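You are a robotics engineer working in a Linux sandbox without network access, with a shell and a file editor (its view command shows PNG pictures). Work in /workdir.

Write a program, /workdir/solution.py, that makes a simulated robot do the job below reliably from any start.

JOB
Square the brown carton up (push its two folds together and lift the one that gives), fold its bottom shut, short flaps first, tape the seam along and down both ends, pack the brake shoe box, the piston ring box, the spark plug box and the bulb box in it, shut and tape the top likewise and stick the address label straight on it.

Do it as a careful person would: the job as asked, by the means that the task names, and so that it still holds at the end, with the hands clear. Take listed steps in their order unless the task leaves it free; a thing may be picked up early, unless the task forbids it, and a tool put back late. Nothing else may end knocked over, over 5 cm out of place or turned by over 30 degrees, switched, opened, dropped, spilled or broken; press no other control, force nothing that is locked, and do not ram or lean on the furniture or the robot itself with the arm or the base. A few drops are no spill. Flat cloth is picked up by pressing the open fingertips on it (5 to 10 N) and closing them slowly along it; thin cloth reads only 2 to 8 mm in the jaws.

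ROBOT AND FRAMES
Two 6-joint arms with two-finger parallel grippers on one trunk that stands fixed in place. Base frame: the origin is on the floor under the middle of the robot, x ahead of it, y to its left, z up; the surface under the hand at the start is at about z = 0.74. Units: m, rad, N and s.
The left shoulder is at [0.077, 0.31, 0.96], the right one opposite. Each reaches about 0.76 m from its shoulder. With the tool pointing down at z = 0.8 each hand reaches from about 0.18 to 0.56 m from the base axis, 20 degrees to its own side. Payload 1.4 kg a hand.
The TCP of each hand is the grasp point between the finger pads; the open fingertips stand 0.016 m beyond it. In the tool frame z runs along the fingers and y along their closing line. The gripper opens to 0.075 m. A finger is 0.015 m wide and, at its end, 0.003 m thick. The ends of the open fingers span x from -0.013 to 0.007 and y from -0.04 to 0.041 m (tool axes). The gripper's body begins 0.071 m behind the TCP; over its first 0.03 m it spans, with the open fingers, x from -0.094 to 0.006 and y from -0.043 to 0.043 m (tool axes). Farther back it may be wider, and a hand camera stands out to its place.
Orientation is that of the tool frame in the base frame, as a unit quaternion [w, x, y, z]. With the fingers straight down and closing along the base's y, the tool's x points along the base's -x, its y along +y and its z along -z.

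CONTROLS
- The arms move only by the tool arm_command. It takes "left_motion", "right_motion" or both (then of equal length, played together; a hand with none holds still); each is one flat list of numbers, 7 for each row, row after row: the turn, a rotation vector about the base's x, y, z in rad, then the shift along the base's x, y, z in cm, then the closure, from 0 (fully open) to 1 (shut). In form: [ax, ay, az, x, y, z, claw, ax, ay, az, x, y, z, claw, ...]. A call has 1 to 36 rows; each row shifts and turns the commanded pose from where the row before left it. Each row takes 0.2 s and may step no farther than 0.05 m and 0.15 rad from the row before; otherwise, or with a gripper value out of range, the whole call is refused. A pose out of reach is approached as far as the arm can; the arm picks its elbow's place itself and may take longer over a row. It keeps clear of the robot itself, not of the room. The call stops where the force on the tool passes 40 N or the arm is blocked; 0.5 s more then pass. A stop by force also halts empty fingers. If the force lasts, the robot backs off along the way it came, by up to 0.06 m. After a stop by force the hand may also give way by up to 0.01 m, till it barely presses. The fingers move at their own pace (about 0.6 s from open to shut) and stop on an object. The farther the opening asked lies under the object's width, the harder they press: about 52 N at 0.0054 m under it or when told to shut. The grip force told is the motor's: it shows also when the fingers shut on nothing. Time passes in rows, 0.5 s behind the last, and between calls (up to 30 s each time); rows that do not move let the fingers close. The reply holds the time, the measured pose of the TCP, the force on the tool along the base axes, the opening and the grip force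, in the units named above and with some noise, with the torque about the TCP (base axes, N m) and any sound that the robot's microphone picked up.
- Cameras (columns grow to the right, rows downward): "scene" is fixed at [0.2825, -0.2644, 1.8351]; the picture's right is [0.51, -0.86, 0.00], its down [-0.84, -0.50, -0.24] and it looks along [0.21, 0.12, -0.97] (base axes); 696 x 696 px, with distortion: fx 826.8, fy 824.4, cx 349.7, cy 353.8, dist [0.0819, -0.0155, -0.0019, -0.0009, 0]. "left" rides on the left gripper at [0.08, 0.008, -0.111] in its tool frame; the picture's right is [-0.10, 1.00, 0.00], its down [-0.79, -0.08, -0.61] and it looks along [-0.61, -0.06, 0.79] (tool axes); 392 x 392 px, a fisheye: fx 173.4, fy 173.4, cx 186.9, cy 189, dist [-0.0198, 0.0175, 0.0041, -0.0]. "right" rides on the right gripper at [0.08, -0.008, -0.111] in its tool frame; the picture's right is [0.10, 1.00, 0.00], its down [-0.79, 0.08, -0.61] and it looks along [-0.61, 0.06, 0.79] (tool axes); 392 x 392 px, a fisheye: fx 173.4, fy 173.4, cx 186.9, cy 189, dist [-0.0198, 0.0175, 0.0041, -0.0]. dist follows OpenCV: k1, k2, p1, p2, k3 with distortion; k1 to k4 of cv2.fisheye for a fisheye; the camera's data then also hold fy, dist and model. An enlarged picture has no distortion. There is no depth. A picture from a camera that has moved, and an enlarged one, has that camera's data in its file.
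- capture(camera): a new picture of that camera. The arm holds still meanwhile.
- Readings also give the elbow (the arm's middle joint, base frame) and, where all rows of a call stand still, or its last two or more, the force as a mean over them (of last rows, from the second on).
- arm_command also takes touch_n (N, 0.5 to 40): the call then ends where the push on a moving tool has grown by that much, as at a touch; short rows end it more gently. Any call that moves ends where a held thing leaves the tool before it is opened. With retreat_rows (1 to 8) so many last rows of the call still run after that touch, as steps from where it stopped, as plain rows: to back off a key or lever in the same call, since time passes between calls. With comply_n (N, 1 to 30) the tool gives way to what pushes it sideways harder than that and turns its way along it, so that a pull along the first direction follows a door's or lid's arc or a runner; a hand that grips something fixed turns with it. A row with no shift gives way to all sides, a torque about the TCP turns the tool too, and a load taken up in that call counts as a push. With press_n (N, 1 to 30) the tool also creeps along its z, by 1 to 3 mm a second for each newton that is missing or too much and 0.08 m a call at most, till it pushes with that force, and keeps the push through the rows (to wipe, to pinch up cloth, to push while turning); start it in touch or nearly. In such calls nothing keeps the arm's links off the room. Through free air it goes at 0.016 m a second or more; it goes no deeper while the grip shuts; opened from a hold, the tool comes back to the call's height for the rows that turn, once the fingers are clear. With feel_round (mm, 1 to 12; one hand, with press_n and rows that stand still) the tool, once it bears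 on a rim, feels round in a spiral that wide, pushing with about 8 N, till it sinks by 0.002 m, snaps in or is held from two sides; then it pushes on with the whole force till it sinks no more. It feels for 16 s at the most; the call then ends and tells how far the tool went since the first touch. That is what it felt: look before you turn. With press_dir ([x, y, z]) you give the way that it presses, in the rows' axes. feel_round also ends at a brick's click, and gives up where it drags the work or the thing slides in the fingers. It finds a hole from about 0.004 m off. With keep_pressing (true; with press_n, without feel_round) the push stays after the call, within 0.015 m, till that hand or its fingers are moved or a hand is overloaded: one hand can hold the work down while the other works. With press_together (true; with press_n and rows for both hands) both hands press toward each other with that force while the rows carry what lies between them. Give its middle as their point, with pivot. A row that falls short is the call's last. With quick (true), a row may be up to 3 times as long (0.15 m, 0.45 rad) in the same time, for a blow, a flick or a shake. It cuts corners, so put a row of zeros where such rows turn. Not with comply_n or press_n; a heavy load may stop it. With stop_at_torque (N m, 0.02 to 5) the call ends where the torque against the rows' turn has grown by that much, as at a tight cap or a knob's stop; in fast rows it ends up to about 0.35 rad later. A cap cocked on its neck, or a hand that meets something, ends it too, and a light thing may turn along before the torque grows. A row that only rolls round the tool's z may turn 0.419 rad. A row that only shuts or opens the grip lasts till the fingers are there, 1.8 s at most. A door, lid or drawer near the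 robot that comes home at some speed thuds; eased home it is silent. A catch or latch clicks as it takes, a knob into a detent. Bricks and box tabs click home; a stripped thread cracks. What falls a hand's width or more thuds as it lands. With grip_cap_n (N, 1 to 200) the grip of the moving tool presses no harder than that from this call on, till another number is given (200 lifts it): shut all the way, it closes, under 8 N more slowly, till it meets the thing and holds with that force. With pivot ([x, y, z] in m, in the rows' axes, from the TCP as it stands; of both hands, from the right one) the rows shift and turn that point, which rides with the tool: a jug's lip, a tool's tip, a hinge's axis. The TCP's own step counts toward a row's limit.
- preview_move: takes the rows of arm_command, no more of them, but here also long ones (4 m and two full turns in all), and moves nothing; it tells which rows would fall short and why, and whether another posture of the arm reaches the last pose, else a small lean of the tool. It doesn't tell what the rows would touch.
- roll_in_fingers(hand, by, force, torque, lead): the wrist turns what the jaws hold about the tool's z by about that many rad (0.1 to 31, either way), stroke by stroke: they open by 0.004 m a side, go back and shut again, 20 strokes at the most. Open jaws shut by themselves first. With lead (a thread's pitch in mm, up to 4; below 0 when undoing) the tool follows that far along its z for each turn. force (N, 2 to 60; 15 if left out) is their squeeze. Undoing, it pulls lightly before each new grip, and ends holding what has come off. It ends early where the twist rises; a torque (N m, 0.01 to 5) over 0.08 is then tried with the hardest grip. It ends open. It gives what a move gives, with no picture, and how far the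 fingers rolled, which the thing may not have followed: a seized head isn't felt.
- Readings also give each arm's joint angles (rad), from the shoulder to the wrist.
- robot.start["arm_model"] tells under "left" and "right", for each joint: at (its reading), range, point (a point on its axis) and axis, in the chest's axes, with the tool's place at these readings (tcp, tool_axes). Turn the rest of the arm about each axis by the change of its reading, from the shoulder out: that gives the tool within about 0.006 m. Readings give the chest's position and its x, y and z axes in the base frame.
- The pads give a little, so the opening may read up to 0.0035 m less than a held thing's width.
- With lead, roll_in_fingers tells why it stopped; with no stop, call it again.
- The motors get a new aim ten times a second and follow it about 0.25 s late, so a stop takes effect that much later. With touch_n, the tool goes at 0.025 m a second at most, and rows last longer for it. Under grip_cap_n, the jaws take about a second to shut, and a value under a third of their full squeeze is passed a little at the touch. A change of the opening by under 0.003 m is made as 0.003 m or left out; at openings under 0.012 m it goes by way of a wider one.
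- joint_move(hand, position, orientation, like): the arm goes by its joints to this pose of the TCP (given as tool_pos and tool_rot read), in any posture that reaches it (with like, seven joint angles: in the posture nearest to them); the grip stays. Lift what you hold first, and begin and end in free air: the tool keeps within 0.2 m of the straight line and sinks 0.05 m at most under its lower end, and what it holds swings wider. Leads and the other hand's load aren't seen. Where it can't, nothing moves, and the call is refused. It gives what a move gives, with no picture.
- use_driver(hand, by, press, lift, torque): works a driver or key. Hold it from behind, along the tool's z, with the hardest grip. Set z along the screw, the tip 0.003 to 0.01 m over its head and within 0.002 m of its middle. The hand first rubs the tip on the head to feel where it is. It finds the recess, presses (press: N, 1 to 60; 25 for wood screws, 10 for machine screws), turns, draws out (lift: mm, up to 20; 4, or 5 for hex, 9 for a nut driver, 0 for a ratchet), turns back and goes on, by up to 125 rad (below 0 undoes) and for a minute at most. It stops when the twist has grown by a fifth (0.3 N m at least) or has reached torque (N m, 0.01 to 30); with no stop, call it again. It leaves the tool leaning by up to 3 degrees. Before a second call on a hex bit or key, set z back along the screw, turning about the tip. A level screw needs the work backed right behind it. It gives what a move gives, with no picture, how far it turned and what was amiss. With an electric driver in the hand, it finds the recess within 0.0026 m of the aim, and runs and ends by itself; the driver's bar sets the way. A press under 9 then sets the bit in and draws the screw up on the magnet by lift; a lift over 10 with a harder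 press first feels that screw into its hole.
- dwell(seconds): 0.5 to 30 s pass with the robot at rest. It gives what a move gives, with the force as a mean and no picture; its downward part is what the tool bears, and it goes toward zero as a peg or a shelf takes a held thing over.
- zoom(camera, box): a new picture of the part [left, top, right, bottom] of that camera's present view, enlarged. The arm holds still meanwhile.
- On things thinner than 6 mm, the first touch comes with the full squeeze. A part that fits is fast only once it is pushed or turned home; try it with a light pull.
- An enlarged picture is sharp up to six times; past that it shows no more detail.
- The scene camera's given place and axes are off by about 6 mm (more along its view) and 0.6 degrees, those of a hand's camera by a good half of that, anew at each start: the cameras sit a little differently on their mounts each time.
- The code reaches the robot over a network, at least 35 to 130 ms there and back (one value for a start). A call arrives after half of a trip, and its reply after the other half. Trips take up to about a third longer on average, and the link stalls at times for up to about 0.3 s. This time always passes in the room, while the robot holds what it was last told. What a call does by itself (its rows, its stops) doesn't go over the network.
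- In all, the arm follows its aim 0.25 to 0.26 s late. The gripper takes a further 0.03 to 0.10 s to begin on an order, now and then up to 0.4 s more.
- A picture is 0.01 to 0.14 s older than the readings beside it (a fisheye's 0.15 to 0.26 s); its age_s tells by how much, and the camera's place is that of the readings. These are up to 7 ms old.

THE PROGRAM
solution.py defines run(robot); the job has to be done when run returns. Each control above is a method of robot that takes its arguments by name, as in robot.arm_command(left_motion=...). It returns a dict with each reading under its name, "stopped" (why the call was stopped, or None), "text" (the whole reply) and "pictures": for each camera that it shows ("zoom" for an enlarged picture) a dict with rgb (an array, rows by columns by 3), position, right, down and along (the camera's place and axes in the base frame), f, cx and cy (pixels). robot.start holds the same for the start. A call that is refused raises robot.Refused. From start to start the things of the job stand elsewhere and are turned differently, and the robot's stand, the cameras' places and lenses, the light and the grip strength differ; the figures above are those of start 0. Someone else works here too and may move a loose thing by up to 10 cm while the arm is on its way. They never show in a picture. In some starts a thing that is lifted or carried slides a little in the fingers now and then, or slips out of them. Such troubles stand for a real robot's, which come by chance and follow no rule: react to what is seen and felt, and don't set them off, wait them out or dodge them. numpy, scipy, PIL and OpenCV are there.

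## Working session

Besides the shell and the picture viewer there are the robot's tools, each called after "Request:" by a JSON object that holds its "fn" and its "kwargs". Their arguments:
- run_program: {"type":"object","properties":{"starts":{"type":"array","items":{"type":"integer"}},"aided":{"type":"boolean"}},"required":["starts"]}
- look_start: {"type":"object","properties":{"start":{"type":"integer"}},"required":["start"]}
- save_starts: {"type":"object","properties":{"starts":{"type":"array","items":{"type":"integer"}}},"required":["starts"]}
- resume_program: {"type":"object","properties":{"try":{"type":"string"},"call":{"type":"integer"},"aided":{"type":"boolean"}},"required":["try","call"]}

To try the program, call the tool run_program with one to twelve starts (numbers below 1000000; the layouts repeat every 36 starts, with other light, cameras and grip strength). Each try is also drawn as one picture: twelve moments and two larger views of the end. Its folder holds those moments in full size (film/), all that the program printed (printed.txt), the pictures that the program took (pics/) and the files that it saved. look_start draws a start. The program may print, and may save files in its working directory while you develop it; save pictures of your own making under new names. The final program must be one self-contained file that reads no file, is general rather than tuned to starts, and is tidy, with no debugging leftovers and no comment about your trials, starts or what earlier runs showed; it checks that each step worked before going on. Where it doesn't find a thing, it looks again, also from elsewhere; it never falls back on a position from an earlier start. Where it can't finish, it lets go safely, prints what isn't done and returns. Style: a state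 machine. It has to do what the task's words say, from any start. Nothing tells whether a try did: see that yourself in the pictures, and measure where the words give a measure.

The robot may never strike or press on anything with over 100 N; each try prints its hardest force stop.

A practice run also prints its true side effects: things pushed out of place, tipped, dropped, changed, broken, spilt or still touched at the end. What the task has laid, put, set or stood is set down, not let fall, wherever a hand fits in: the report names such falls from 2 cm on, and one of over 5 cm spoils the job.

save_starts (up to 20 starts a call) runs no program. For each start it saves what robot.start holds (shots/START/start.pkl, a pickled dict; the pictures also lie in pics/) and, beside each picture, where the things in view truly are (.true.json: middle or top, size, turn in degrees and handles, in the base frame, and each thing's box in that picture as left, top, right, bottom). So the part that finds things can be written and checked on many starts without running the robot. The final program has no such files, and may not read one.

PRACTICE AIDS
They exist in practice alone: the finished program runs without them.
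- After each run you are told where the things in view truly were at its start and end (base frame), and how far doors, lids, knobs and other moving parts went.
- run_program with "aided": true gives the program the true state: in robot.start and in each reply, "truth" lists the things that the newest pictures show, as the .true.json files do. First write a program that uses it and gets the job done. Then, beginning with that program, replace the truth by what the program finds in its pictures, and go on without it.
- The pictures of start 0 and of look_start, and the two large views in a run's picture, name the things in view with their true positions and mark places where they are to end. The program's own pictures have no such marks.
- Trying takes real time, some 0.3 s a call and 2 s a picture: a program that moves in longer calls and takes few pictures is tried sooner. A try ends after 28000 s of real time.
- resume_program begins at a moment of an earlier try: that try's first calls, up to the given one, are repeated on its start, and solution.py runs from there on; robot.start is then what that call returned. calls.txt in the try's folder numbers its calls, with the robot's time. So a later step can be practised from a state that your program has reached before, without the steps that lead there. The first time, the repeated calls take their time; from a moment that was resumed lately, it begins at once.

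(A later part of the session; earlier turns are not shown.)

```bash
cd /workdir && ls && wc -l arm.py plan.py vis.py eye.py job.py dev.py exp.py && cat mk.sh b.sh exp.py exp_full.py && cat arm.py
```

```text
arm.py
b.sh
bak
dev.py
exp.py
exp_full.py
exp_sq.py
eye.py
job.py
kin.py
last.sh
lg.py
lk.py
mk.sh
montage.py
old
outs.sh
pics
plan.py
plot.py
rect.py
runs
s1.py
sh.py
shots
solution.py
start0
stiff.py
tmp
tr.sh
und.py
vis.py
   461 arm.py
   468 plan.py
   233 vis.py
   360 eye.py
   956 job.py
   168 dev.py
     2 exp.py
  2648 total
#!/bin/bash
# concatenates the given modules into solution.py
python3 - "$@" <<'P'
import sys,re
out=[]
for f in sys.argv[1:]:
    s=open(f).read()
    s=s.split("if __name__=='__main__':")[0]
    s=re.sub(r'^from (kin|lib|dev|vis|arm|job|eye|plan) import \*\n','',s,flags=re.M)
    out.append(s)
src='import json,time\n'+'\n'.join(out)
compile(src,'solution.py','exec')
open('solution.py','w').write(src)
P
#!/bin/bash
cd /workdir; ./mk.sh arm.py plan.py vis.py eye.py job.py dev.py exp.py && python3 -m pyflakes solution.py 2>/dev/null | grep -v "imported but\|redefinition" ; true
def run(robot):
    b,j=start(robot); steps(b,j,until='tape',most=3)
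def run(robot):
    b,j=start(robot); steps(b,j,until=None,most=4,loud=())
from contextlib import suppress

import numpy as np
from scipy.spatial.transform import Rotation

# --------------------------------------------------------------------------
# Geometry
# --------------------------------------------------------------------------
X, Y, Z = np.eye(3)
ZERO = np.zeros(3)
TABLE = 0.74


class Trouble(Exception):
    """A step did not work out."""


def vec(*numbers):
    return np.array(numbers, float)


def norm(v):
    return float(np.linalg.norm(v))


def unit(v):
    return np.asarray(v, float) / (norm(v) or 1)


def sin(degrees):
    return np.sin(np.radians(degrees))


def cos(degrees):
    return np.cos(np.radians(degrees))


def wrap(degrees, period=360.0):
    return (degrees + period / 2) % period - period / 2


def heading(degrees):
    return vec(cos(degrees), sin(degrees), 0)


def bearing(v):
    return float(np.degrees(np.arctan2(v[1], v[0])))


def about(axis, radians):
    """The matrix of a turn about a unit axis, or a stack of them for many angles."""
    x, y, z = axis
    k = np.array([[0, -z, y], [z, 0, -x], [-y, x, 0]])
    radians = np.asarray(radians)[..., None, None]
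    return np.eye(3) + np.sin(radians) * k + (1 - np.cos(radians)) * (k @ k)


def rot(axis, degrees):
    return about(unit(axis), np.radians(degrees))


def turned(rotvec):
    return about(unit(rotvec), norm(rotvec)) if norm(rotvec) > 1e-12 else np.eye(3)


def rotvec(matrix):
    return Rotation.from_matrix(matrix).as_rotvec()


def frame(z, x):
    """The axes whose z is given and whose x lies as near to x as it can."""
    z = unit(z)
    x = unit(x - z * (x @ z))
    return np.column_stack([x, np.cross(z, x), z])


def tool(azimuth, tilt, roll=0.0):
    """Fingers down, raised by tilt toward azimuth and rolled about themselves."""
    return rot(Z, azimuth) @ rot(Y, -tilt) @ frame(-Z, -X) @ rot(Z, roll)


class Block:
    """A box in the room."""

    def __init__(self, centre, size, R=np.eye(3)):
        self.centre, self.size, self.R = np.asarray(centre, float), np.asarray(size, float), R

    def distance(self, points):
        d = abs((points - self.centre) @ self.R) - self.size / 2
        return np.linalg.norm(np.maximum(d, 0), axis=-1) + np.minimum(d.max(-1), 0)

    def moved(self, centre, turn=np.eye(3)):
        return Block(centre, self.size, turn @ self.R)


# --------------------------------------------------------------------------
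# The arms
# --------------------------------------------------------------------------
JOINT_LOW = vec(-2.583, -1.536, 0.48, -1.536, 0.035, -2.059)
JOINT_HIGH = vec(3.019, 2.059, 3.054, 1.536, 3.107, 2.059)
STIFFNESS = vec(80, 80, 80, 10, 10, 10)                    # N m / rad
DEAD_BAND = vec(0.006, 0.019, 0.017, 0.018, 0.013, 0.012)  # rad, from friction
DROOP = vec(0, -0.003, -0.003, 0, 0, 0)                    # rad
SOFTNESS = 0.003                                           # m / N, roughly
MOST_GIVE = 0.112                                          # a command farther off counts as blocked
TIP = vec(-0.002, 0, 0.016)                                # the fingertips, tool axes
OPEN, SHUT = 0.0, 1.0
FINGER_BALLS = np.array(    # x, y, z, radius in tool axes, with the jaws shut
    [(x, side * r, z, r) for side in (1, -1)
     for x, z, r in ((-0.003, 0.011, 0.004), (-0.004, -0.008, 0.007), (-0.003, -0.035, 0.009),
                     (-0.035, -0.025, 0.007), (-0.065, -0.055, 0.007))])
HAND_BALLS = np.array(
    [(x, y, z, 0.008) for x in (-0.088, -0.044, 0.0) for y in (-0.037, 0, 0.037) for z in (-0.078, -0.098)]
    + [(0.03, 0, -0.125, 0.012), (0.055, 0, -0.125, 0.014), (0.08, 0, -0.111, 0.02),
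       (-0.044, 0, -0.125, 0.035), (-0.044, 0, -0.166, 0.038), (-0.044, 0, -0.2, 0.038)])
BULK_BALLS = np.array(      # the hand as the robot sees it when it keeps its arms apart
    [(-0.009, 0, -0.009, 0.012), (-0.015, 0, -0.048, 0.034), (-0.037, 0, -0.09, 0.062),
     (-0.048, 0, -0.166, 0.066), (0.071, 0, -0.097, 0.026)])
NOTHING = np.zeros((0, 4))
BODY = [Block((0, 0, 0.72), (0.31, 0.84, 0.3)), Block((-0.02, 0, 1.1), (0.12, 0.12, 0.6)),
        Block((0.05, 0.3, 0.92), (0.13, 0.13, 0.2)), Block((0.05, -0.3, 0.92), (0.13, 0.13, 0.2))]


def closure(width):
    return float(np.clip(1 - width / 0.075, 0, 1))


def opening(grip):
    return 0.075 * (1 - grip)


class Chain:
    """The kinematics of an arm. Its flaws are the joints' offsets, and the shift and the turn of its base."""

    def __init__(self, side, flaws=np.zeros(12)):
        self.side, self.offsets = side, flaws[:6]
        self.base, self.stance = vec(0.06, 0.3 * side, 0.96) + flaws[6:9], turned(flaws[9:12])

    def chain(self, q):
        """Position and axes of the tool, and each joint's point and axis (for one q or many)."""
        s = self.side
        steps = ((0.02, 0, 0), (0, 0, 0.264), (0.245, 0, 0.06), (0.074, 0, 0),
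                 (0, 0, 0), (0.1663, 0, -0.044))
        axes = (-s * Z, Y, Y, Y, s * Z, -s * X)
        q = q + self.offsets - vec(0, 0, np.pi / 2, 0, np.pi / 2, 0)
        p, R, points, ways = self.base + 0 * q[..., :3], self.stance, [], []
        for i, (axis, step) in enumerate(zip(axes, steps)):
            R = R @ about(axis, q[..., i])
            points.append(p)
            ways.append(R @ axis)
            p = p + R @ step
        return p, R @ np.column_stack([-Z, Y, X]), np.stack(points, -2), np.stack(ways, -2)

    def solve(self, p, R):
        """Joint angles for one pose or many, limits aside; too far a pose gives a stretched arm."""
        x, z = R[..., 0] @ self.stance, R[..., 2] @ self.stance
        d = (p - self.base) @ self.stance - 0.1663 * z - 0.044 * x
        azimuth = np.arctan2(d[..., 1], d[..., 0])
        out = about(Z, azimuth) @ X
        aside = np.clip(z[..., 1] * out[..., 0] - z[..., 0] * out[..., 1], -1, 1)
        pitch = np.arctan2(-z[..., 2], (z * out).sum(-1))
        r, h = (d * out).sum(-1) - 0.02 - 0.074 * np.cos(pitch), d[..., 2] + 0.074 * np.sin(pitch)
        upper, fore = 0.264, np.hypot(0.245, 0.06)
        bend = np.arccos(np.clip((r * r + h * h - upper ** 2 - fore ** 2) / (2 * upper * fore), -1, 1))
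        q2 = np.arctan2(r, h) - np.arctan2(fore * np.sin(bend), upper + fore * np.cos(bend))
        q3 = bend + np.arctan2(0.06, 0.245)
        q4 = wrap(pitch - q2 - q3 + np.pi / 2, 2 * np.pi)
        q5 = np.pi / 2 + self.side * np.arcsin(aside)
        x0 = -np.sin(pitch)[..., None] * out - np.cos(pitch)[..., None] * Z
        q6 = -self.side * np.arctan2((x * np.cross(z, x0)).sum(-1), (x * x0).sum(-1))
        return np.stack([-self.side * azimuth, q2, q3, q4, q5, q6], -1) - self.offsets


class Hand(Chain):
    """One arm as it truly is, with what it was last told and what it reads."""

    def __init__(self, name):
        super().__init__(1 if name == 'left' else -1)
        self.name = name
        self.told = Chain(self.side)  # the arm as the robot takes it to be
        self.q = None                 # joint angles as read
        self.width = None             # opening as read
        self.reading = None           # position, orientation and joint angles as the robot tells them
        self.sent = None              # commanded position and axes
        self.aim = None               # where it is meant to be
        self.sense = np.zeros(6)      # the way each joint last slid
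        self.trim = np.zeros(6)       # learnt correction of the command
        self.load = (0.0, ZERO)       # weight and centre of what it carries
        self.carried = NOTHING        # balls that stand in for what it carries
        self.other = None

    def amend(self, flaws):
        q = self.angles(self.aim)
        super().__init__(self.side, flaws)
        self.aim = self.aim_at(q, self.aim.grip)

    def placed(self, q, own, radii):
        """Centres and radii of the hand's own balls and of eight that stand in for the arm."""
        p, R, joints, _ = self.chain(q)
        shoulder, elbow, wrist, beyond = (joints[..., i:i + 1, :] for i in (1, 2, 3, 4))
        upper = shoulder + vec(0.45, 0.75)[:, None] * (elbow - shoulder)
        fore = elbow + vec(0, 0.25, 0.5, 0.75, 1)[:, None] * (wrist - elbow)
        centres = p[..., None, :] + own[:, :3] @ np.swapaxes(R, -1, -2)
        return np.concatenate([centres, upper, fore, (wrist + beyond) / 2], -2), np.r_[own[:, 3], radii]

    def balls(self, q, width):
        fingers = FINGER_BALLS + np.outer(np.sign(FINGER_BALLS[:, 1]), vec(0, width / 2, 0, 0))
        return self.placed(q, np.vstack([fingers, HAND_BALLS, self.carried]), (0.05, 0.05, 0.05, 0.045, 0.04, 0.04, 0.04, 0.04))

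    def apart(self, q, other_q):
        """The gap between the two arms."""
        (centres, radii), (others, their_radii) = (
            hand.placed(angles, np.vstack([BULK_BALLS, hand.carried]), (0.07, 0.07, 0.045, 0.056, 0.054, 0.05, 0.04, 0.06))
            for hand, angles in ((self, q), (self.other, other_q)))
        distances = np.linalg.norm(centres[..., :, None, :] - others[..., None, :, :], axis=-1)
        return (distances - radii[:, None] - their_radii).min((-1, -2))

    def each_gap(self, q, blocks, width, floor=TABLE, alone=False):
        """The gaps to the floor, to each part of the robot and to each block, for one q or many."""
        centres, radii = self.balls(q, width)
        gaps = [(centres[..., 2] - radii).min(-1) - floor] + ([] if alone else [self.apart(q, self.other.q) - 0.025])
        gaps += [(part.distance(centres[..., :-8, :]) - radii[:-8]).min(-1) - 0.01 for part in BODY]
        return np.stack(gaps + [(block.distance(centres) - radii).min(-1) for block in blocks], -1)

    def gaps(self, *args, **options):
        return self.each_gap(*args, **options).min(-1)

    def route(self, goal, blocks, margin=0.03):
        """Joint angles by way of which the arm gets to the goal with room to spare."""
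        ends = np.array([self.angles(self.aim), self.angles(goal)])
        width = max(self.width, opening(goal.grip if goal.grip is not None else self.aim.grip))
        at_ends = self.each_gap(ends, blocks, width)
        chance = np.random.default_rng(0)
        best, spread = ends[0] + vec(1, 2)[:, None] / 3 * (ends[1] - ends[0]), 0.0
        for spread in (0.0, 0.25, 0.5, 0.25, 0.12):
            vias = best + spread * chance.normal(size=(100 if spread else 1, 2, 6)) * vec(1, 1, 1, 1, 1, 0.4)
            vias = np.clip(np.concatenate([best[None], vias]), JOINT_LOW + 0.05, JOINT_HIGH - 0.05)
            knots = np.concatenate([0 * vias[:, :1] + ends[0], vias, 0 * vias[:, :1] + ends[1]], 1)
            q = np.concatenate([np.linspace(knots[:, i], knots[:, i + 1], 9, axis=1) for i in range(3)], 1)
            strides = np.linalg.norm(np.diff(q, axis=1, prepend=q[:, :1]) * vec(4, 4, 4, 2, 2, 1) / 10, axis=-1)
            gone = np.cumsum(strides, 1)[..., None]
            wanted = np.minimum(margin, np.minimum(at_ends[0] + 0.2 * gone, at_ends[1] + 0.2 * (gone[:, -1:] - gone)))
            lack = np.maximum(wanted - self.each_gap(q, blocks, width) - 0.003, 0).max((1, 2))
            pick = np.argmin(gone[:, -1, 0] + 50 * lack)
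            best = vias[pick]
            if spread == 0 and lack[pick] == 0:
                break
        if lack[pick] > margin:
            raise Trouble('there is no free way for the %s hand' % self.name)
        return best

    def aim_at(self, q, grip=None):
        p, R = self.chain(q)[:2]
        return Aim(p + R @ TIP, R, grip)

    def angles(self, aim):
        return self.solve(aim.point - aim.R @ aim.at, aim.R)

    def command(self, aim):
        """The joint command under which the soft arm holds this aim, friction aside."""
        q = self.angles(aim)
        p, R, points, ways = self.chain(q)
        weight, centre = self.load
        torque = (np.cross(aim.point - points, aim.push) + aim.twist
                  + np.cross(p + R @ centre - points, weight * Z))
        give = (torque * ways).sum(1) / STIFFNESS
        return q + give * min(1, MOST_GIVE / (norm(self.chain(q + give)[0] - p) + 1e-9)) + DROOP

    @property
    def R(self):
        return self.chain(self.q)[1]

    def point(self, at=TIP):
        """Where a point that rides with the tool is."""
        p, R = self.chain(self.q)[:2]
        return p + R @ at


class Aim:
    """A pose of a hand, given by the place of the tool's point `at`, and its push there."""

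    def __init__(self, point, R, grip=None, push=ZERO, at=TIP, twist=ZERO):
        self.point, self.R, self.grip = np.asarray(point, float), R, grip
        self.push, self.at, self.twist = push, at, twist

    def but(self, **changes):
        return Aim(**{**vars(self), **changes})

    def by(self, shift, **changes):
        return self.but(point=self.point + shift, **changes)

    def about(self, at):
        """The same pose, told by another point of the tool."""
        point = self.point + self.R @ (at - self.at)
        return self.but(point=point, at=at, twist=self.twist + np.cross(self.point - point, self.push))

    def toward(self, other, share):
        a = self.about(other.at)
        mixed = {k: getattr(a, k) + share * (getattr(other, k) - getattr(a, k))
                 for k in ('point', 'push', 'twist')}
        return other.but(R=turned(share * rotvec(other.R @ a.R.T)) @ a.R, **mixed)


class Arms:
    """Moves both hands along lists of aims, making up for their softness and friction."""

    def __init__(self, robot):
        self.robot = robot
        self.rips = 0                 # how often tape has been heard coming off the roll
        self.left, self.right = self.hands = Hand('left'), Hand('right')
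        self.left.other, self.right.other = self.right, self.left
        self.read(robot.start)
        for hand in self.hands:
            self.restart(hand, OPEN)

    def read(self, reply):
        self.rips += sum(line.count('rip') for line in reply.get('text', '').splitlines() if line.startswith('heard'))
        for hand in self.hands:
            if hand.name + '_tool_pos' in reply:
                hand.reading = [list(reply[hand.name + key]) for key in ('_tool_pos', '_tool_rot', '_joint angles')]
                position, (w, x, y, z), _ = hand.reading
                hand.q = hand.told.solve(np.array(position), Rotation.from_quat([x, y, z, w]).as_matrix())
                hand.width = reply[hand.name + '_gripper_width']
        return reply

    @staticmethod
    def restart(hand, grip):
        """Takes up from where a stop has left the hand."""
        hand.sent = hand.told.chain(hand.q)[:2]
        hand.aim = Aim(hand.point(), hand.R, grip)
        hand.sense, hand.trim = np.zeros(6), np.zeros(6)

    def move(self, left=None, right=None, speed=0.12, rate=40.0, hold=0, free=0, **options):
        """Each hand goes through its aims, both in step (m/s, degrees/s); the first `free` by the joints."""
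        plans = {hand: aims if isinstance(aims, list) else [aims]
                 for hand, aims in zip(self.hands, (left, right)) if aims is not None}
        steps = {hand: [] for hand in plans}
        for i in range(max(map(len, plans.values()))):
            legs = {}
            for hand, aims in plans.items():
                a, b = steps[hand][-1] if i else hand.aim, aims[min(i, len(aims) - 1)]
                legs[hand] = a, b.but(grip=a.grip) if b.grip is None else b
            count = max(self.rows_for(a, b, speed, rate) for a, b in legs.values())
            for hand, (a, b) in legs.items():
                qa, qb = hand.angles(a), hand.angles(b)
                if np.maximum(JOINT_LOW - qb, qb - JOINT_HIGH).max() > 0.35:
                    raise Trouble('an aim lies beyond the joints of the %s arm' % hand.name)
                for share in np.arange(1, count + 1) / count:
                    step = a.toward(b, share)
                    if i < free:
                        p, step.R = hand.chain(qa + share * (qb - qa))[:2]
                        step.point = p + step.R @ step.at
                    steps[hand].append(step)
        commands = {hand: self.commands(hand, steps[hand]) for hand in plans}
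        self.play({hand: c + c[-1:] * hold for hand, c in commands.items()}, **options)

    @staticmethod
    def rows_for(a, b, speed, rate):
        a = a.about(b.at)
        seconds = max(norm(b.point - a.point + SOFTNESS * (b.push - a.push)) / speed,
                      np.degrees(norm(rotvec(b.R @ a.R.T))) / rate, norm(b.push - a.push) / 15)
        return max(1, int(np.ceil(seconds / 0.2 - 1e-6)))

    @staticmethod
    def commands(hand, steps):
        """Joint commands that lead each joint by its dead band the way it is to slide."""
        commands, before = [], hand.angles(hand.aim)
        for step in steps:
            q = hand.angles(step)
            hand.sense = np.clip(hand.sense + (q - before) / 0.002, -1, 1)
            commands.append((hand.command(step) + hand.sense * DEAD_BAND + hand.trim, step.grip))
            before = q
        hand.aim = steps[-1]
        return commands

    def play(self, commands, **options):
        rows = {hand: [] for hand in commands}
        for entries in zip(*commands.values()):
            shifts = {}
            for hand, (q, grip) in zip(commands, entries):
                p, R = hand.told.chain(np.clip(q, JOINT_LOW + 0.004, JOINT_HIGH - 0.004))[:2]
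                shifts[hand] = rotvec(R @ hand.sent[1].T), p - hand.sent[0], grip
                hand.sent = p, R
            parts = 1 + int(max(max(norm(turn) / 0.145, norm(shift) / 0.048) for turn, shift, _ in shifts.values()))
            for hand, (turn, shift, grip) in shifts.items():
                rows[hand] += [[*(turn / parts), *(100 * shift / parts), grip]] * parts
        short = set()
        for first in range(0, len(next(iter(rows.values()))), 36):
            motions = {hand.name + '_motion': [float(x) for row in rows[hand][first:first + 36] for x in row]
                       for hand in rows}
            reply = self.read(self.robot.arm_command(**motions, **options))
            if reply['stopped']:
                for hand in rows:
                    self.restart(hand, motions[hand.name + '_motion'][-1])
                raise Trouble('a move was cut short: ' + reply['stopped'][:110])
            short |= {hand for hand in rows if hand.name + ' hand out of reach' in reply['text']}
        for hand in short:
            self.anchor(hand)
        for hand in short:
            if norm(hand.point(hand.aim.at) - hand.aim.point) > 0.035 or norm(hand.aim.push) > 0:
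                self.restart(hand, hand.aim.grip)
                raise Trouble('the %s hand does not get to its aim' % hand.name)

    def anchor(self, hand):
        """A command that was stopped or fell short lies somewhere unknown, so it is set anew to where the hand is."""
        hand.sent = hand.told.chain(hand.q)[:2]
        position, orientation, like = hand.reading
        with suppress(self.robot.Refused):
            self.read(self.robot.joint_move(hand=hand.name, position=position, orientation=orientation, like=like))

    @staticmethod
    def learn(*hands, gain=0.8):
        """Adds what a hand still lacks of its aim to its further commands."""
        for hand in hands:
            hand.trim = hand.trim + gain * (hand.angles(hand.aim) - hand.q)

    def settle(self, *hands):
        """In free air, takes out what is left between the aim and the readings."""
        for _ in range(3):
            self.wait(0.5)
            commands = {}
            for hand in hands:
                if norm(hand.point(hand.aim.at) - hand.aim.point) > 0.0025:
                    error = np.clip(hand.angles(hand.aim) - hand.q, -0.04, 0.04)
                    hand.sense = np.where(abs(error) > 0.15 * DEAD_BAND, np.sign(error), hand.sense)
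                    hand.trim = hand.trim + error
                    commands[hand] = [(hand.command(hand.aim) + hand.sense * DEAD_BAND + hand.trim, hand.aim.grip)] * 2
            if not commands:
                return
            self.play(commands)

    def go(self, hand, *aims, **options):
        self.move(**{hand.name: list(aims)}, **options)

    def travel(self, hand, goal, blocks, *then, **options):
        """Round the blocks to the goal, and from there straight on through further aims."""
        vias = [hand.aim_at(q, goal.grip) for q in hand.route(goal, blocks)]
        self.go(hand, *vias, goal, *then, free=3, **{'speed': 0.25, 'rate': 60, **options})

    def shift(self, hand, by, **options):
        self.go(hand, hand.aim.by(by), **options)

    def wait(self, seconds):
        self.read(self.robot.dwell(seconds=seconds))

    def grip(self, hand, grip, **options):
        self.go(hand, hand.aim.but(grip=grip), hold=3, **options)


def scores(hand, p, R, blocks=(), width=0.0, floor=-1.0):
    """For each pose: 1 where the joints and the hand have all the room they need, below 0 where they have none."""
    q = hand.solve(p, R)
    joints = np.degrees(np.minimum((q - JOINT_LOW) * (1, 1, 0.6, 1, 1, 1), JOINT_HIGH - q).min(-1)) / 20
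    free = hand.gaps(q, blocks, width, floor, alone=True) / 0.015
    return np.minimum(np.minimum(joints, free), 1) + 0.05 * np.minimum(joints, 2)


def ease(hand, aims, blocks=()):
    """The worst score among the aims."""
    p, R = np.array([aim.point - aim.R @ aim.at for aim in aims]), np.array([aim.R for aim in aims])
    return float(scores(hand, p, R, blocks, max(opening(aim.grip) for aim in aims)).min())
```

```bash
cd /workdir && sed -n 1,480p job.py
```

```text
from eye import *

# --------------------------------------------------------------------------
# The job
# --------------------------------------------------------------------------
CREASE_SETS = 8               # seconds for which a crease is held bent
SQUARE_ENOUGH = 14            # degrees
LABEL_DROOP = 15              # degrees by which it hangs below the line of the fingers
PACKING_TILTS = (20, 28)
ROOM = 0.1                    # the carton needs the table up to this y
SPRUNG_OPEN = {'left': 85, 'right': 85, 'near': 52, 'far': 52}      # flaps that were folded and let go
SIDE_STEPS = vec(0, -14, 14, -28, 28, -42, 42) / 1000
SQUEEZE_LEANS = ((33, 25), (40, 20), (33, 30))
LOOKOUTS = {'left': ((0.3, 0.33, 0.95, 0, 20), (0.36, 0.14, 1.08, -30, 30), (0.48, 0.28, 0.98, 0, 45)),
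            'right': ((0.35, -0.55, 0.92, -30, 20), (0.33, -0.42, 1.06, 0, 25), (0.46, -0.6, 0.97, -30, 40),
                      (0.36, -0.16, 1.08, 30, 30))}
MOST_SETBACKS = 7             # in one state
MOST_STEPS = 90               # in all
WEIGHTS = {'brake shoe box': 2.5, 'piston ring box': 0.5, 'spark plug box': 0.5, 'bulb box': 0.3}


class Job:
    """A state machine: each state is a method that does one step, checks it and names the next state."""

    def __init__(self, arms, eye):
        self.arms, self.eye = arms, eye
        self.left, self.right = self.hands = arms.hands
        self.state = 'calibrate'
        self.things = {}              # what stands on the table beside the carton, by name
        self.carton = None
        self.view = None              # the last picture of it
        self.guesses = []             # other states in which the last step may have left it
        self.held = None              # the hand, what it holds, where that was and how it is held
        self.gun_home = None
        self.packed = {}
        self.setbacks = 0             # in the present state
        self.strokes = 0              # of tape, two to a seam
        self.aside = 0.0              # how far beside the seam the roller has to be aimed

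    def run(self):
        for _ in range(MOST_STEPS):
            try:
                if self.setbacks and self.carton:
                    self.look()
                self.state, self.setbacks = getattr(self, self.state)(), 0
            except (Trouble, self.arms.robot.Refused) as trouble:
                print('%s: %s' % (self.state, trouble))
                self.setbacks += 1
                self.let_go()
            if not self.state:
                return
            if self.setbacks > MOST_SETBACKS:
                break
        self.let_go()
        print('Not done: the step "%s" and those after it.' % self.state)

    def let_go(self):
        """Stops pressing, puts back what is held and takes the hands out of the way."""
        for _ in range(3):
            with suppress(Trouble, self.arms.robot.Refused):
                for hand in self.hands:
                    self.withdraw(hand)
                    self.arms.anchor(hand)
                if self.held:
                    self.put_back(*self.held)
                self.park()
                return

    def withdraw(self, hand):
        holding = self.held and self.held[0] is hand and (hand.width > 0.012 or self.held[1] == 'label')
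        if self.held and self.held[0] is hand and not holding:
            self.released(hand)
        hand.trim = 0 * hand.trim
        here = Aim(hand.point(), hand.R, hand.aim.grip if holding else min(hand.aim.grip, closure(hand.width + 0.012)))
        self.arms.go(hand, here, hold=2)
        ways = [here.by(np.outer((0.3, 0.6, 1), 0.06 * unit(way))) for way in (Z, -hand.R[:, 2], Z - hand.R[:, 2], Z + hand.side * Y)]
        best = max(ways, key=lambda way: scores(hand, way.point - way.R @ TIP, np.array([way.R] * 3), self.obstacles(), hand.width).sum())
        self.arms.go(hand, best.but(point=best.point[-1]), speed=0.05)

    def released(self, hand):
        self.held, hand.load, hand.carried = None, (0.0, ZERO), NOTHING

    def put_back(self, hand, name, there, way):
        if name == 'gun':
            return self.lay_gun(there, way)
        if name == 'label':
            return self.return_label(there, way)
        aim = way.at(there.centre, way.yaw, there.centre[2] - there.size[2] / 2)
        self.arms.travel(hand, aim.by(0.06 * Z, grip=SHUT), self.obstacles())
        self.set_down(hand, name, way, aim)
        self.things[name] = there
        self.arms.shift(hand, 0.07 * Z)

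    # ---- shared ----------------------------------------------------------
    def others(self, *but):
        return [block for name, block in self.things.items() if name not in but]

    def obstacles(self, *but):
        return self.others(*but) + (self.carton.blocks() if self.carton else [])

    def park(self, *hands):
        for hand in hands or self.hands:
            rests = resting(hand)
            rest = min(rests, key=lambda aim: self.eye.hiding(hand, aim) + 0.015 * rests.index(aim))
            if norm(hand.point() - rest.point) > 0.03:
                self.arms.travel(hand, rest, self.obstacles())

    def seek(self, name, find, view=None):
        """Looks for a thing from above; where it does not show, the hands look for it from nearer by."""
        found = find(view or self.eye.view())
        for hand in (self.right,) if name == 'tape gun' else self.hands:
            for x, y, z, azimuth, tilt in LOOKOUTS[hand.name]:
                aim = Aim(vec(x, y, z), tool(azimuth, tilt), OPEN)
                if not found and hand.gaps(hand.angles(aim), self.obstacles(), 0.075) > 0.02:
                    self.arms.travel(hand, aim, self.obstacles())
                    found = find(self.eye.view(hand))
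            if not found or name != 'tape gun':
                self.park(hand)
        if not found:
            raise Trouble('the %s is nowhere to be seen' % name)
        return found

    def locate(self, names):
        """Finds these items, and the feeder, anew."""
        view = self.eye.view()
        label = self.eye.label(view) or self.things['label']
        self.things.update(label=label, feeder=feeder(label))
        for name in names:
            self.things[name] = self.seek(name, lambda view: self.eye.item(view, name, self.carton), view)

    def glance(self):
        """Where the carton is, with the hands left where they are."""
        self.view = self.eye.view(around=self.carton.c * (1, 1, 0) + 0.85 * Z)
        return self.eye.carton(self.view, self.carton, *self.guesses)

    def look(self):
        """Parks the hands and looks at the carton."""
        self.park()
        self.carton = self.glance() or self.seek(
            'carton', lambda view: self.eye.carton_anywhere(view, self.carton, *self.guesses))
        self.guesses = []
        return self.carton

    def approach(self, aims_for):
        """Brings the hands to their aims beside the carton, and again if it has been moved meanwhile."""
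        for _ in range(3):
            before = self.carton
            for hand, aim in zip(self.hands, aims_for(before)):
                if aim is not None:
                    self.arms.travel(hand, aim.but(push=ZERO), self.obstacles())
            now = self.glance()
            if now and norm(now.c - before.c) < 0.015 and abs(now.yaw - before.yaw) < 5:
                return before
            self.carton = now or before
            self.look()
        raise Trouble('the carton does not stay in its place')

    def take_flap(self, hand, aim):
        self.arms.go(hand, aim, speed=0.08)
        self.arms.grip(hand, SHUT, grip_cap_n=200)
        if not 0.001 < hand.width < 0.007:
            raise Trouble('the flap is not in the hand')

    def fetch(self):
        """Draws the open carton back to its place by a flap, if it has got away from there."""
        xy, yaw = self.work_pose(self.carton.rim < UPSIDE_DOWN)
        for _ in range(4):
            box = self.carton
            if norm(box.c[:2] - xy) < 0.04 and abs(wrap(yaw - box.yaw)) < 9:
                return
            hand, aims, there = towing(self.hands, box, xy, wrap(yaw - box.yaw), self.others())
            self.arms.travel(hand, aims[0].by(-0.05 * aims[0].R[:, 2]), self.obstacles())
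            self.arms.learn(hand)
            self.take_flap(hand, aims[0])
            self.guesses = [there]
            self.arms.go(hand, *(aim.but(grip=SHUT, push=0.5 * Z) for aim in aims), aims[-1].but(grip=SHUT), speed=0.05, rate=15)
            self.carton, self.guesses = there, [box]
            self.arms.grip(hand, aims[-1].grip)
            self.arms.shift(hand, -0.06 * hand.aim.R[:, 2])
            hand.trim = 0 * hand.trim
            self.look()

    def spot(self, x, y):
        """A place near this one where the carton can turn clear of the table's edge and the label."""
        def cost(xy):
            gap = min(self.things[name].distance(vec(*xy, self.things[name].centre[2])) for name in ('label', 'feeder'))
            return norm(xy - (x, y)) + 3 * max(0, 0.18 - gap)

        least = min(max(self.eye.edges[0] + 0.1, x - 0.025), x)
        return min((vec(u, v) for u in np.linspace(least, x, 4) for v in np.linspace(y - 0.05, y, 6)), key=cost)

    def work_pose(self, upright):
        x = np.clip(self.eye.edges[0] + 0.105, 0.385, 0.45)
        y = np.interp(x, (0.41, 0.45), (-0.075, -0.04) if upright else (-0.11, -0.06))
        return self.spot(x, y), 19 if upright else np.interp(x, (0.41, 0.45), (15, 18))

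    # ---- items -----------------------------------------------------------
    def pick(self, hand, name, choose):
        """Takes an item with the grasp that choose gives for it."""
        for _ in range(3):
            item = self.things[name]
            grasp = choose(item)
            self.arms.travel(hand, grasp.pick.by(0.055 * Z), self.obstacles())
            self.arms.settle(hand)
            self.things[name] = self.eye.item_again(self.eye.view(hand), name, item)
            if not self.things[name]:
                del self.things[name]
                raise Trouble('the %s is gone from its place' % name)
            shift = self.things[name].centre - item.centre
            if norm(shift) < 0.02 and abs(wrap(bearing(self.things[name].R[:, 0]) - bearing(item.R[:, 0]), 180)) < 10:
                break
        else:
            raise Trouble('the %s does not stay in its place' % name)
        self.arms.go(hand, grasp.pick.by(shift + 0.03 * Z), grasp.pick.by(shift), speed=0.06)
        self.arms.settle(hand)
        self.arms.grip(hand, SHUT, grip_cap_n=25)
        hand.trim = 0 * hand.trim
        self.check_held(hand, name, grasp.width)
        self.held = hand, name, self.things.pop(name), grasp
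        hand.load, hand.carried = (WEIGHTS[name], ZERO), grasp.balls()
        self.arms.shift(hand, 0.07 * Z)
        self.check_held(hand, name, grasp.width)
        return grasp

    def check_held(self, hand, name, width):
        if abs(hand.width - width) > 0.009:
            raise Trouble('the %s is not in the %s hand' % (name, hand.name))

    def set_down(self, hand, name, grasp, aim):
        """Lowers the held item until it stands, and lets go of it."""
        self.check_held(hand, name, grasp.width)
        self.arms.go(hand, aim.by(0.012 * Z, grip=SHUT), speed=0.08)
        self.arms.learn(hand)
        self.arms.go(hand, aim.but(grip=SHUT, push=-(2 + hand.load[0]) * Z), speed=0.03, hold=1)
        height = hand.point(ZERO)[2] - aim.point[2]
        self.released(hand)
        self.arms.go(hand, aim.by(height * Z, grip=closure(grasp.width + 0.009)), hold=3)
        hand.trim = 0 * hand.trim
        return height

    def room_round(self, item, blocks):
        """How far an item lies, seen from above, from the blocks, within the table's edges and beyond the carton's room."""
        rim = (item.centre + (np.array(list(product((-0.5, 0, 0.5), (-0.5, 0.5), (0,)))) * item.size) @ item.R.T) * (1, 1, 0)
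        return (min((block.distance(rim + block.centre[2] * Z).min() for block in blocks), default=1),
                min(rim[:, 0].min() - self.eye.edges[0], self.eye.edges[1] - 0.01 - rim[:, 1].max()), rim[:, 1].min() - ROOM)

    def shelf(self, hand, name, item):
        """The best grasp of an item, with a free place where the hand can put it for the left hand to take."""
        blocks, (near, left) = self.others(name), self.eye.edges
        flat = self.carton.blocks()
        rows = np.arange(0.13, left - 0.03, 0.0125) if hand is self.left else np.arange(-0.15, 0.1, 0.025)
        places = [(vec(x, y, TABLE), blocks + flat) for x in np.arange(near + 0.045, 0.58, 0.02) for y in rows]
        if hand is self.right and self.carton.angle < FLAT:
            places += [(self.carton.c + k * self.carton.a + 2 * CARD * Z, blocks) for k in (0.07, 0.02)]
        options = []
        for (point, near_by), swing in product(places, (0, 20, -20, 40, -40)):
            way = point - self.left.base
            there = lying(point, bearing(way) + swing, item.size, point[2])
            gap, margin, beyond = self.room_round(there, near_by)
            if gap > 0.012 and margin > 0 and (hand is self.right or beyond > 0.008):
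                options.append((abs(norm(way[:2]) - 0.36) + abs(swing) / 400 + 3 * max(0, 0.04 - gap)
                                + 4 * max(0, 0.02 - margin) - 0.4 * point[1], there))
        options = [there for _, there in sorted(options, key=lambda pair: pair[0])]
        if hand is self.right:
            options = [there for there in options if norm(there.centre - hand.base) < 0.55]
            options = (there for there in options if grasps(self.left, there, blocks + flat, (10, 25)))
        else:
            names = [name] + [other for other in ITEMS if other != name and self.ready(other, self.things)]
            options = (there for there in options[:200] if all(self.ready(other, {**self.things, name: there}) for other in names))
        options = list(islice(options, 25))
        best = (-np.inf, None, None)
        for merit, grasp in grasps(hand, item, blocks, (0, 9, 18, 27, 36, 44, 50, 54), SKEWS, (0, 12, -12), (0, -0.3, -0.44))[:30]:
            if merit < best[0]:
                break
            for rank, (there, half) in enumerate(product(options, (0, 180))):
                aim = grasp.at(there.centre, bearing(there.R[:, 0]) + half, there.centre[2] - item.size[2] / 2)
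                if merit - rank / 200 > best[0] and ease(hand, [aim, aim.by(0.07 * Z)], blocks) > 0.4:
                    best = merit - rank / 200, grasp, (aim, there)
        return best

    def packing_grasps(self, name, things):
        gone = list(ITEMS)[:list(ITEMS).index(name) + 1]
        return grasps(self.left, things[name], [block for other, block in things.items() if other not in gone], PACKING_TILTS)

    def ready(self, name, things):
        """Whether an item lies out of the carton's way, and so that the left hand can take it when its turn comes."""
        item = things.get(name)
        return (item is not None and self.room_round(item, [])[2] > 0
                and any(merit > 0.2 for merit, _ in self.packing_grasps(name, things)))

    def nudge(self, name):
        """Draws an item that the jaws cannot get at to where it has more room, with the fingertips on its top."""
        item, blocks, ways = self.things[name], self.obstacles(name), []
        top = item.centre + item.size[2] / 2 * Z
        for hand, way, far, tilt in product(self.hands, range(0, 360, 20), (0.05, 0.1), (15, 35, 55)):
            shifts = np.outer((0, 0.5, 1), far * heading(way))
            _, (midway, *_), (gap, margin, _) = (self.room_round(item.moved(item.centre + shift), blocks) for shift in shifts)
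            aims = [Aim(top + shift, tool(bearing(top - hand.base), tilt), SHUT, -6 * Z) for shift in shifts]
            ways.append((min(ease(hand, aims, blocks), 0.4) + 15 * (min(gap, 0.04) + min(midway, 0) + 3 * min(margin, 0))
                         - 3 * abs(norm((aims[-1].point - self.left.base)[:2]) - 0.38) - tilt / 500, hand, aims))
        _, hand, (first, _, last) = max(ways, key=lambda way: way[0])
        self.park(hand.other)
        self.arms.travel(hand, first.by(0.05 * Z, push=ZERO), self.obstacles())
        self.arms.settle(hand)
        self.arms.go(hand, first.but(push=ZERO), first, last.but(push=last.push + 3 * unit(last.point - first.point)), last,
                     last.but(push=ZERO), last.by(0.06 * Z, push=ZERO), speed=0.05)
        hand.trim = 0 * hand.trim

    def shelve(self, name):
        """Moves an item to the left, or to between the hands first if only the right hand reaches it."""
        first = self.things[name]
        plans = {hand: self.shelf(hand, name, first) for hand in self.hands
                 if hand is self.left or first.centre[1] < 0.15 and isinstance(self.carton, Tube)}
        hand = max(plans, key=lambda hand: plans[hand][0] - 0.6 * (hand is self.right))

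        if plans[hand][1] is None:
            return self.nudge(name)

        def choose(item):
            if item is not first:
                plans[hand] = self.shelf(hand, name, item)
            if plans[hand][1] is None:
                raise Trouble('the %s is out of reach' % name)
            return plans[hand][1]

        self.park(hand.other)
        grasp = self.pick(hand, name, choose)
        aim, there = plans[hand][2]
        self.arms.travel(hand, aim.by(0.06 * Z, grip=SHUT), self.obstacles())
        self.set_down(hand, name, grasp, aim)
        self.things[name] = there
        self.arms.shift(hand, 0.07 * Z)

    # ---- the gun ---------------------------------------------------------
    def lift_gun(self, grip):
        hand = self.right
        for _ in range(3):
            planned = on_handle(self.things['gun'], grip)
            if planned.R[2, 2] > -0.5 or ease(hand, [planned]) < 0.15:
                return False
            self.arms.travel(hand, planned.by(0.06 * Z), self.obstacles())
            self.arms.settle(hand)
            self.things['gun'] = self.eye.gun(self.eye.view(hand)) or self.seek('tape gun', self.eye.gun)
            aim = on_handle(self.things['gun'], grip)
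            if norm(aim.point - planned.point) < 0.02 and norm(rotvec(aim.R @ planned.R.T)) < 0.35:
                break
        else:
            raise Trouble('the tape gun does not stay in its place')
        self.arms.go(hand, aim.by(0.04 * Z), aim, speed=0.06)
        self.arms.settle(hand)
        self.arms.grip(hand, SHUT, grip_cap_n=200)
        hand.trim = 0 * hand.trim
        self.check_held(hand, 'tape gun', np.mean(HANDLE_SECTION))
        self.gun_home = self.gun_home or self.things['gun']
        self.held = hand, 'gun', self.things.pop('gun'), grip
        hand.load = 3.5, grip.T @ (0.03 * X - HANDLE)
        hand.carried = np.array([[*(grip.T @ (centre - HANDLE)), radius] for centre, radius in GUN_BALLS])
        self.arms.shift(hand, 0.06 * Z)
        self.check_held(hand, 'tape gun', np.mean(HANDLE_SECTION))
        return True

    def lay_gun(self, gun, grip):
        hand, aim = self.right, on_handle(gun, grip).but(grip=SHUT)
        self.arms.travel(hand, aim.by(0.05 * Z), self.obstacles())
        self.arms.settle(hand)
        self.arms.go(hand, aim, speed=0.04)
        self.released(hand)
        self.arms.go(hand, aim, hold=1)
        self.arms.grip(hand, closure(0.06))
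        hand.trim = 0 * hand.trim
        self.things['gun'] = gun
        self.arms.shift(hand, -0.07 * frame(gun.R[:, 0], aim.R[:, 2])[:, 0])

    def take_gun(self):
        """The grip for taping can be had only where the gun lies hub up and turned to the left."""
        for _ in range(5):
            if 'gun' not in self.things:
                self.things['gun'] = self.seek('tape gun', self.eye.gun)
            if self.lift_gun(TAPE_GRIP):
                return
            self.carry_gun(GUN_REST)
        raise Trouble('the tape gun cannot be taken for taping')

    def carry_gun(self, there):
        """Lays the gun down elsewhere. If it has fallen over or lies out of reach, it is brought one step nearer to that."""
        def merit(way):
            grip, goal = way
            aims = [on_handle(place, grip).by(up * Z) for place in (gun, goal) for up in (0, 0.06)]
            return min(ease(hand, aims, blocks), 0.7) - 0.3 * max(2, norm(hand.angles(aims[0]) - hand.angles(aims[-1])))

        def free(place):
            gap, margin, _ = self.room_round(place, blocks)
            return gap > 0.02 and margin > 0.01

        hand, gun, blocks = self.right, self.things['gun'], self.obstacles('gun')
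        roll = roll_of(gun)
        places = (gun_at((x, y), yaw, GUN_HALF_OVER) for x, y, yaw in product((0.4, 0.45), (-0.48, -0.54), range(0, 360, 20)))
        goals = list(filter(free, places)) if roll == 180 else []
        grip, goal = max(product([rot(X, -roll) @ grip for grip in CARRY_GRIPS], goals or [there]), key=merit)
        if abs(roll) != 90 and self.lift_gun(grip):
            self.lay_gun(goal, grip)
        else:
            over, *aims = poking(hand, self.things['gun'], blocks)
            self.arms.travel(hand, over, self.obstacles())
            self.arms.go(hand, *aims, speed=0.05)
        if roll or self.things['gun'] is not there:
            self.park(hand)
            self.things['gun'] = self.seek('tape gun', self.eye.gun)

    # ---- the label -------------------------------------------------------
    def label_way(self, label):
        """The best way to hold the label for both peeling and laying: its merit, the pitch and the grip."""
        self.things.update(label=label, feeder=feeder(label))
        box, ways = self.carton, []
        blocks, under_lid = self.others('label', 'feeder') + box.blocks(), Block(box.c - 0.055 * Z, (SHORT, LONG, 0.1), box.R)
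        for pitch, skew, flip in product((10, 15, 20, 25, 30), range(-20, 21, 10), (1, -1)):
            grip = label_grip(skew, flip)
            merit = min(ease(self.left, peeling(label, pitch, grip), blocks),
                        ease(self.left, lay_label(label_place(box), grip), [under_lid]), 0.5)
            ways.append((merit - (pitch + abs(skew)) / 150, pitch, grip))
        return max(ways, key=lambda way: way[0])

    def take_label(self):
        """Peels the label off its feeder; tells where it lay and how it is held."""
        arms, hand = self.arms, self.left
        now = self.seek('label', self.eye.label)
        if self.label_way(now)[0] < 0.28:
            self.turn_to(vec(self.carton.c[0], -0.19), 10)
        for _ in range(3):
            label = now
            _, pitch, grip = self.label_way(label)
            before, pinch, *lifts = peeling(label, pitch, grip)
            arms.travel(hand, before, self.obstacles())
            arms.settle(hand)
            now = self.eye.label_near(self.eye.view(around=label.centre), label) or self.seek('label', self.eye.label)
            if norm(now.centre - label.centre) < 0.008:
                break
        else:
            raise Trouble('the label does not stay in its place')
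        arms.go(hand, pinch, speed=0.04)
        arms.settle(hand)
        hand.trim = 0 * hand.trim
        arms.grip(hand, SHUT, grip_cap_n=200)
        self.held = hand, 'label', self.things.pop('label'), (pitch, grip)
        arms.go(hand, *lifts, speed=0.04)
        hand.carried = np.array([[*(TIP + grip.T @ (ahead, 0, -ahead / 4)), 0.04] for ahead in (0.03, 0.07)])
        return label, grip

    def return_label(self, label, way):
        before, pinch, *lifts = peeling(label, *way)
        self.arms.travel(self.left, lifts[-1], self.obstacles(), speed=0.15)
        self.arms.go(self.left, *lifts[::-1], pinch.but(grip=SHUT), speed=0.04)
        self.released(self.left)
        self.things['label'] = label
        self.arms.grip(self.left, pinch.grip)
        self.arms.go(self.left, before, speed=0.04)

    # ---- states ----------------------------------------------------------
    def calibrate(self):
        """Each hand looks at the things from many postures; that shows where its fingers truly are."""
        self.things = {'all that lies about': Block((0.8, 0, TABLE), (1.2, 2, 0.17))}
        self.park()
        before, views = self.eye.overview(self.eye.view()), []
        if 'leaflet' in before:
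            self.things['leaflet'] = before.pop('leaflet')
        if len(before) < 2:
            raise Trouble('too few things are in view')
        middle = vec(*np.mean([place_of(thing)[:2] for thing in before.values()], axis=0), TABLE)
        for hand in self.hands:
            for aim in postures(hand, middle - (hand is self.right) * 0.08 * Y, self.others(), self.setbacks):
                self.arms.travel(hand, aim, self.others())
                views.append(self.eye.view(hand))
            self.park(hand)
        views.append(self.eye.view())
        after = self.eye.overview(views[-1])
        self.eye.calibrate(views, {name: after[name] for name in before if name in after
                                   and norm((place_of(after[name]) - place_of(before[name]))[:2]) < 0.003})
        return 'survey'

    def survey(self):
```

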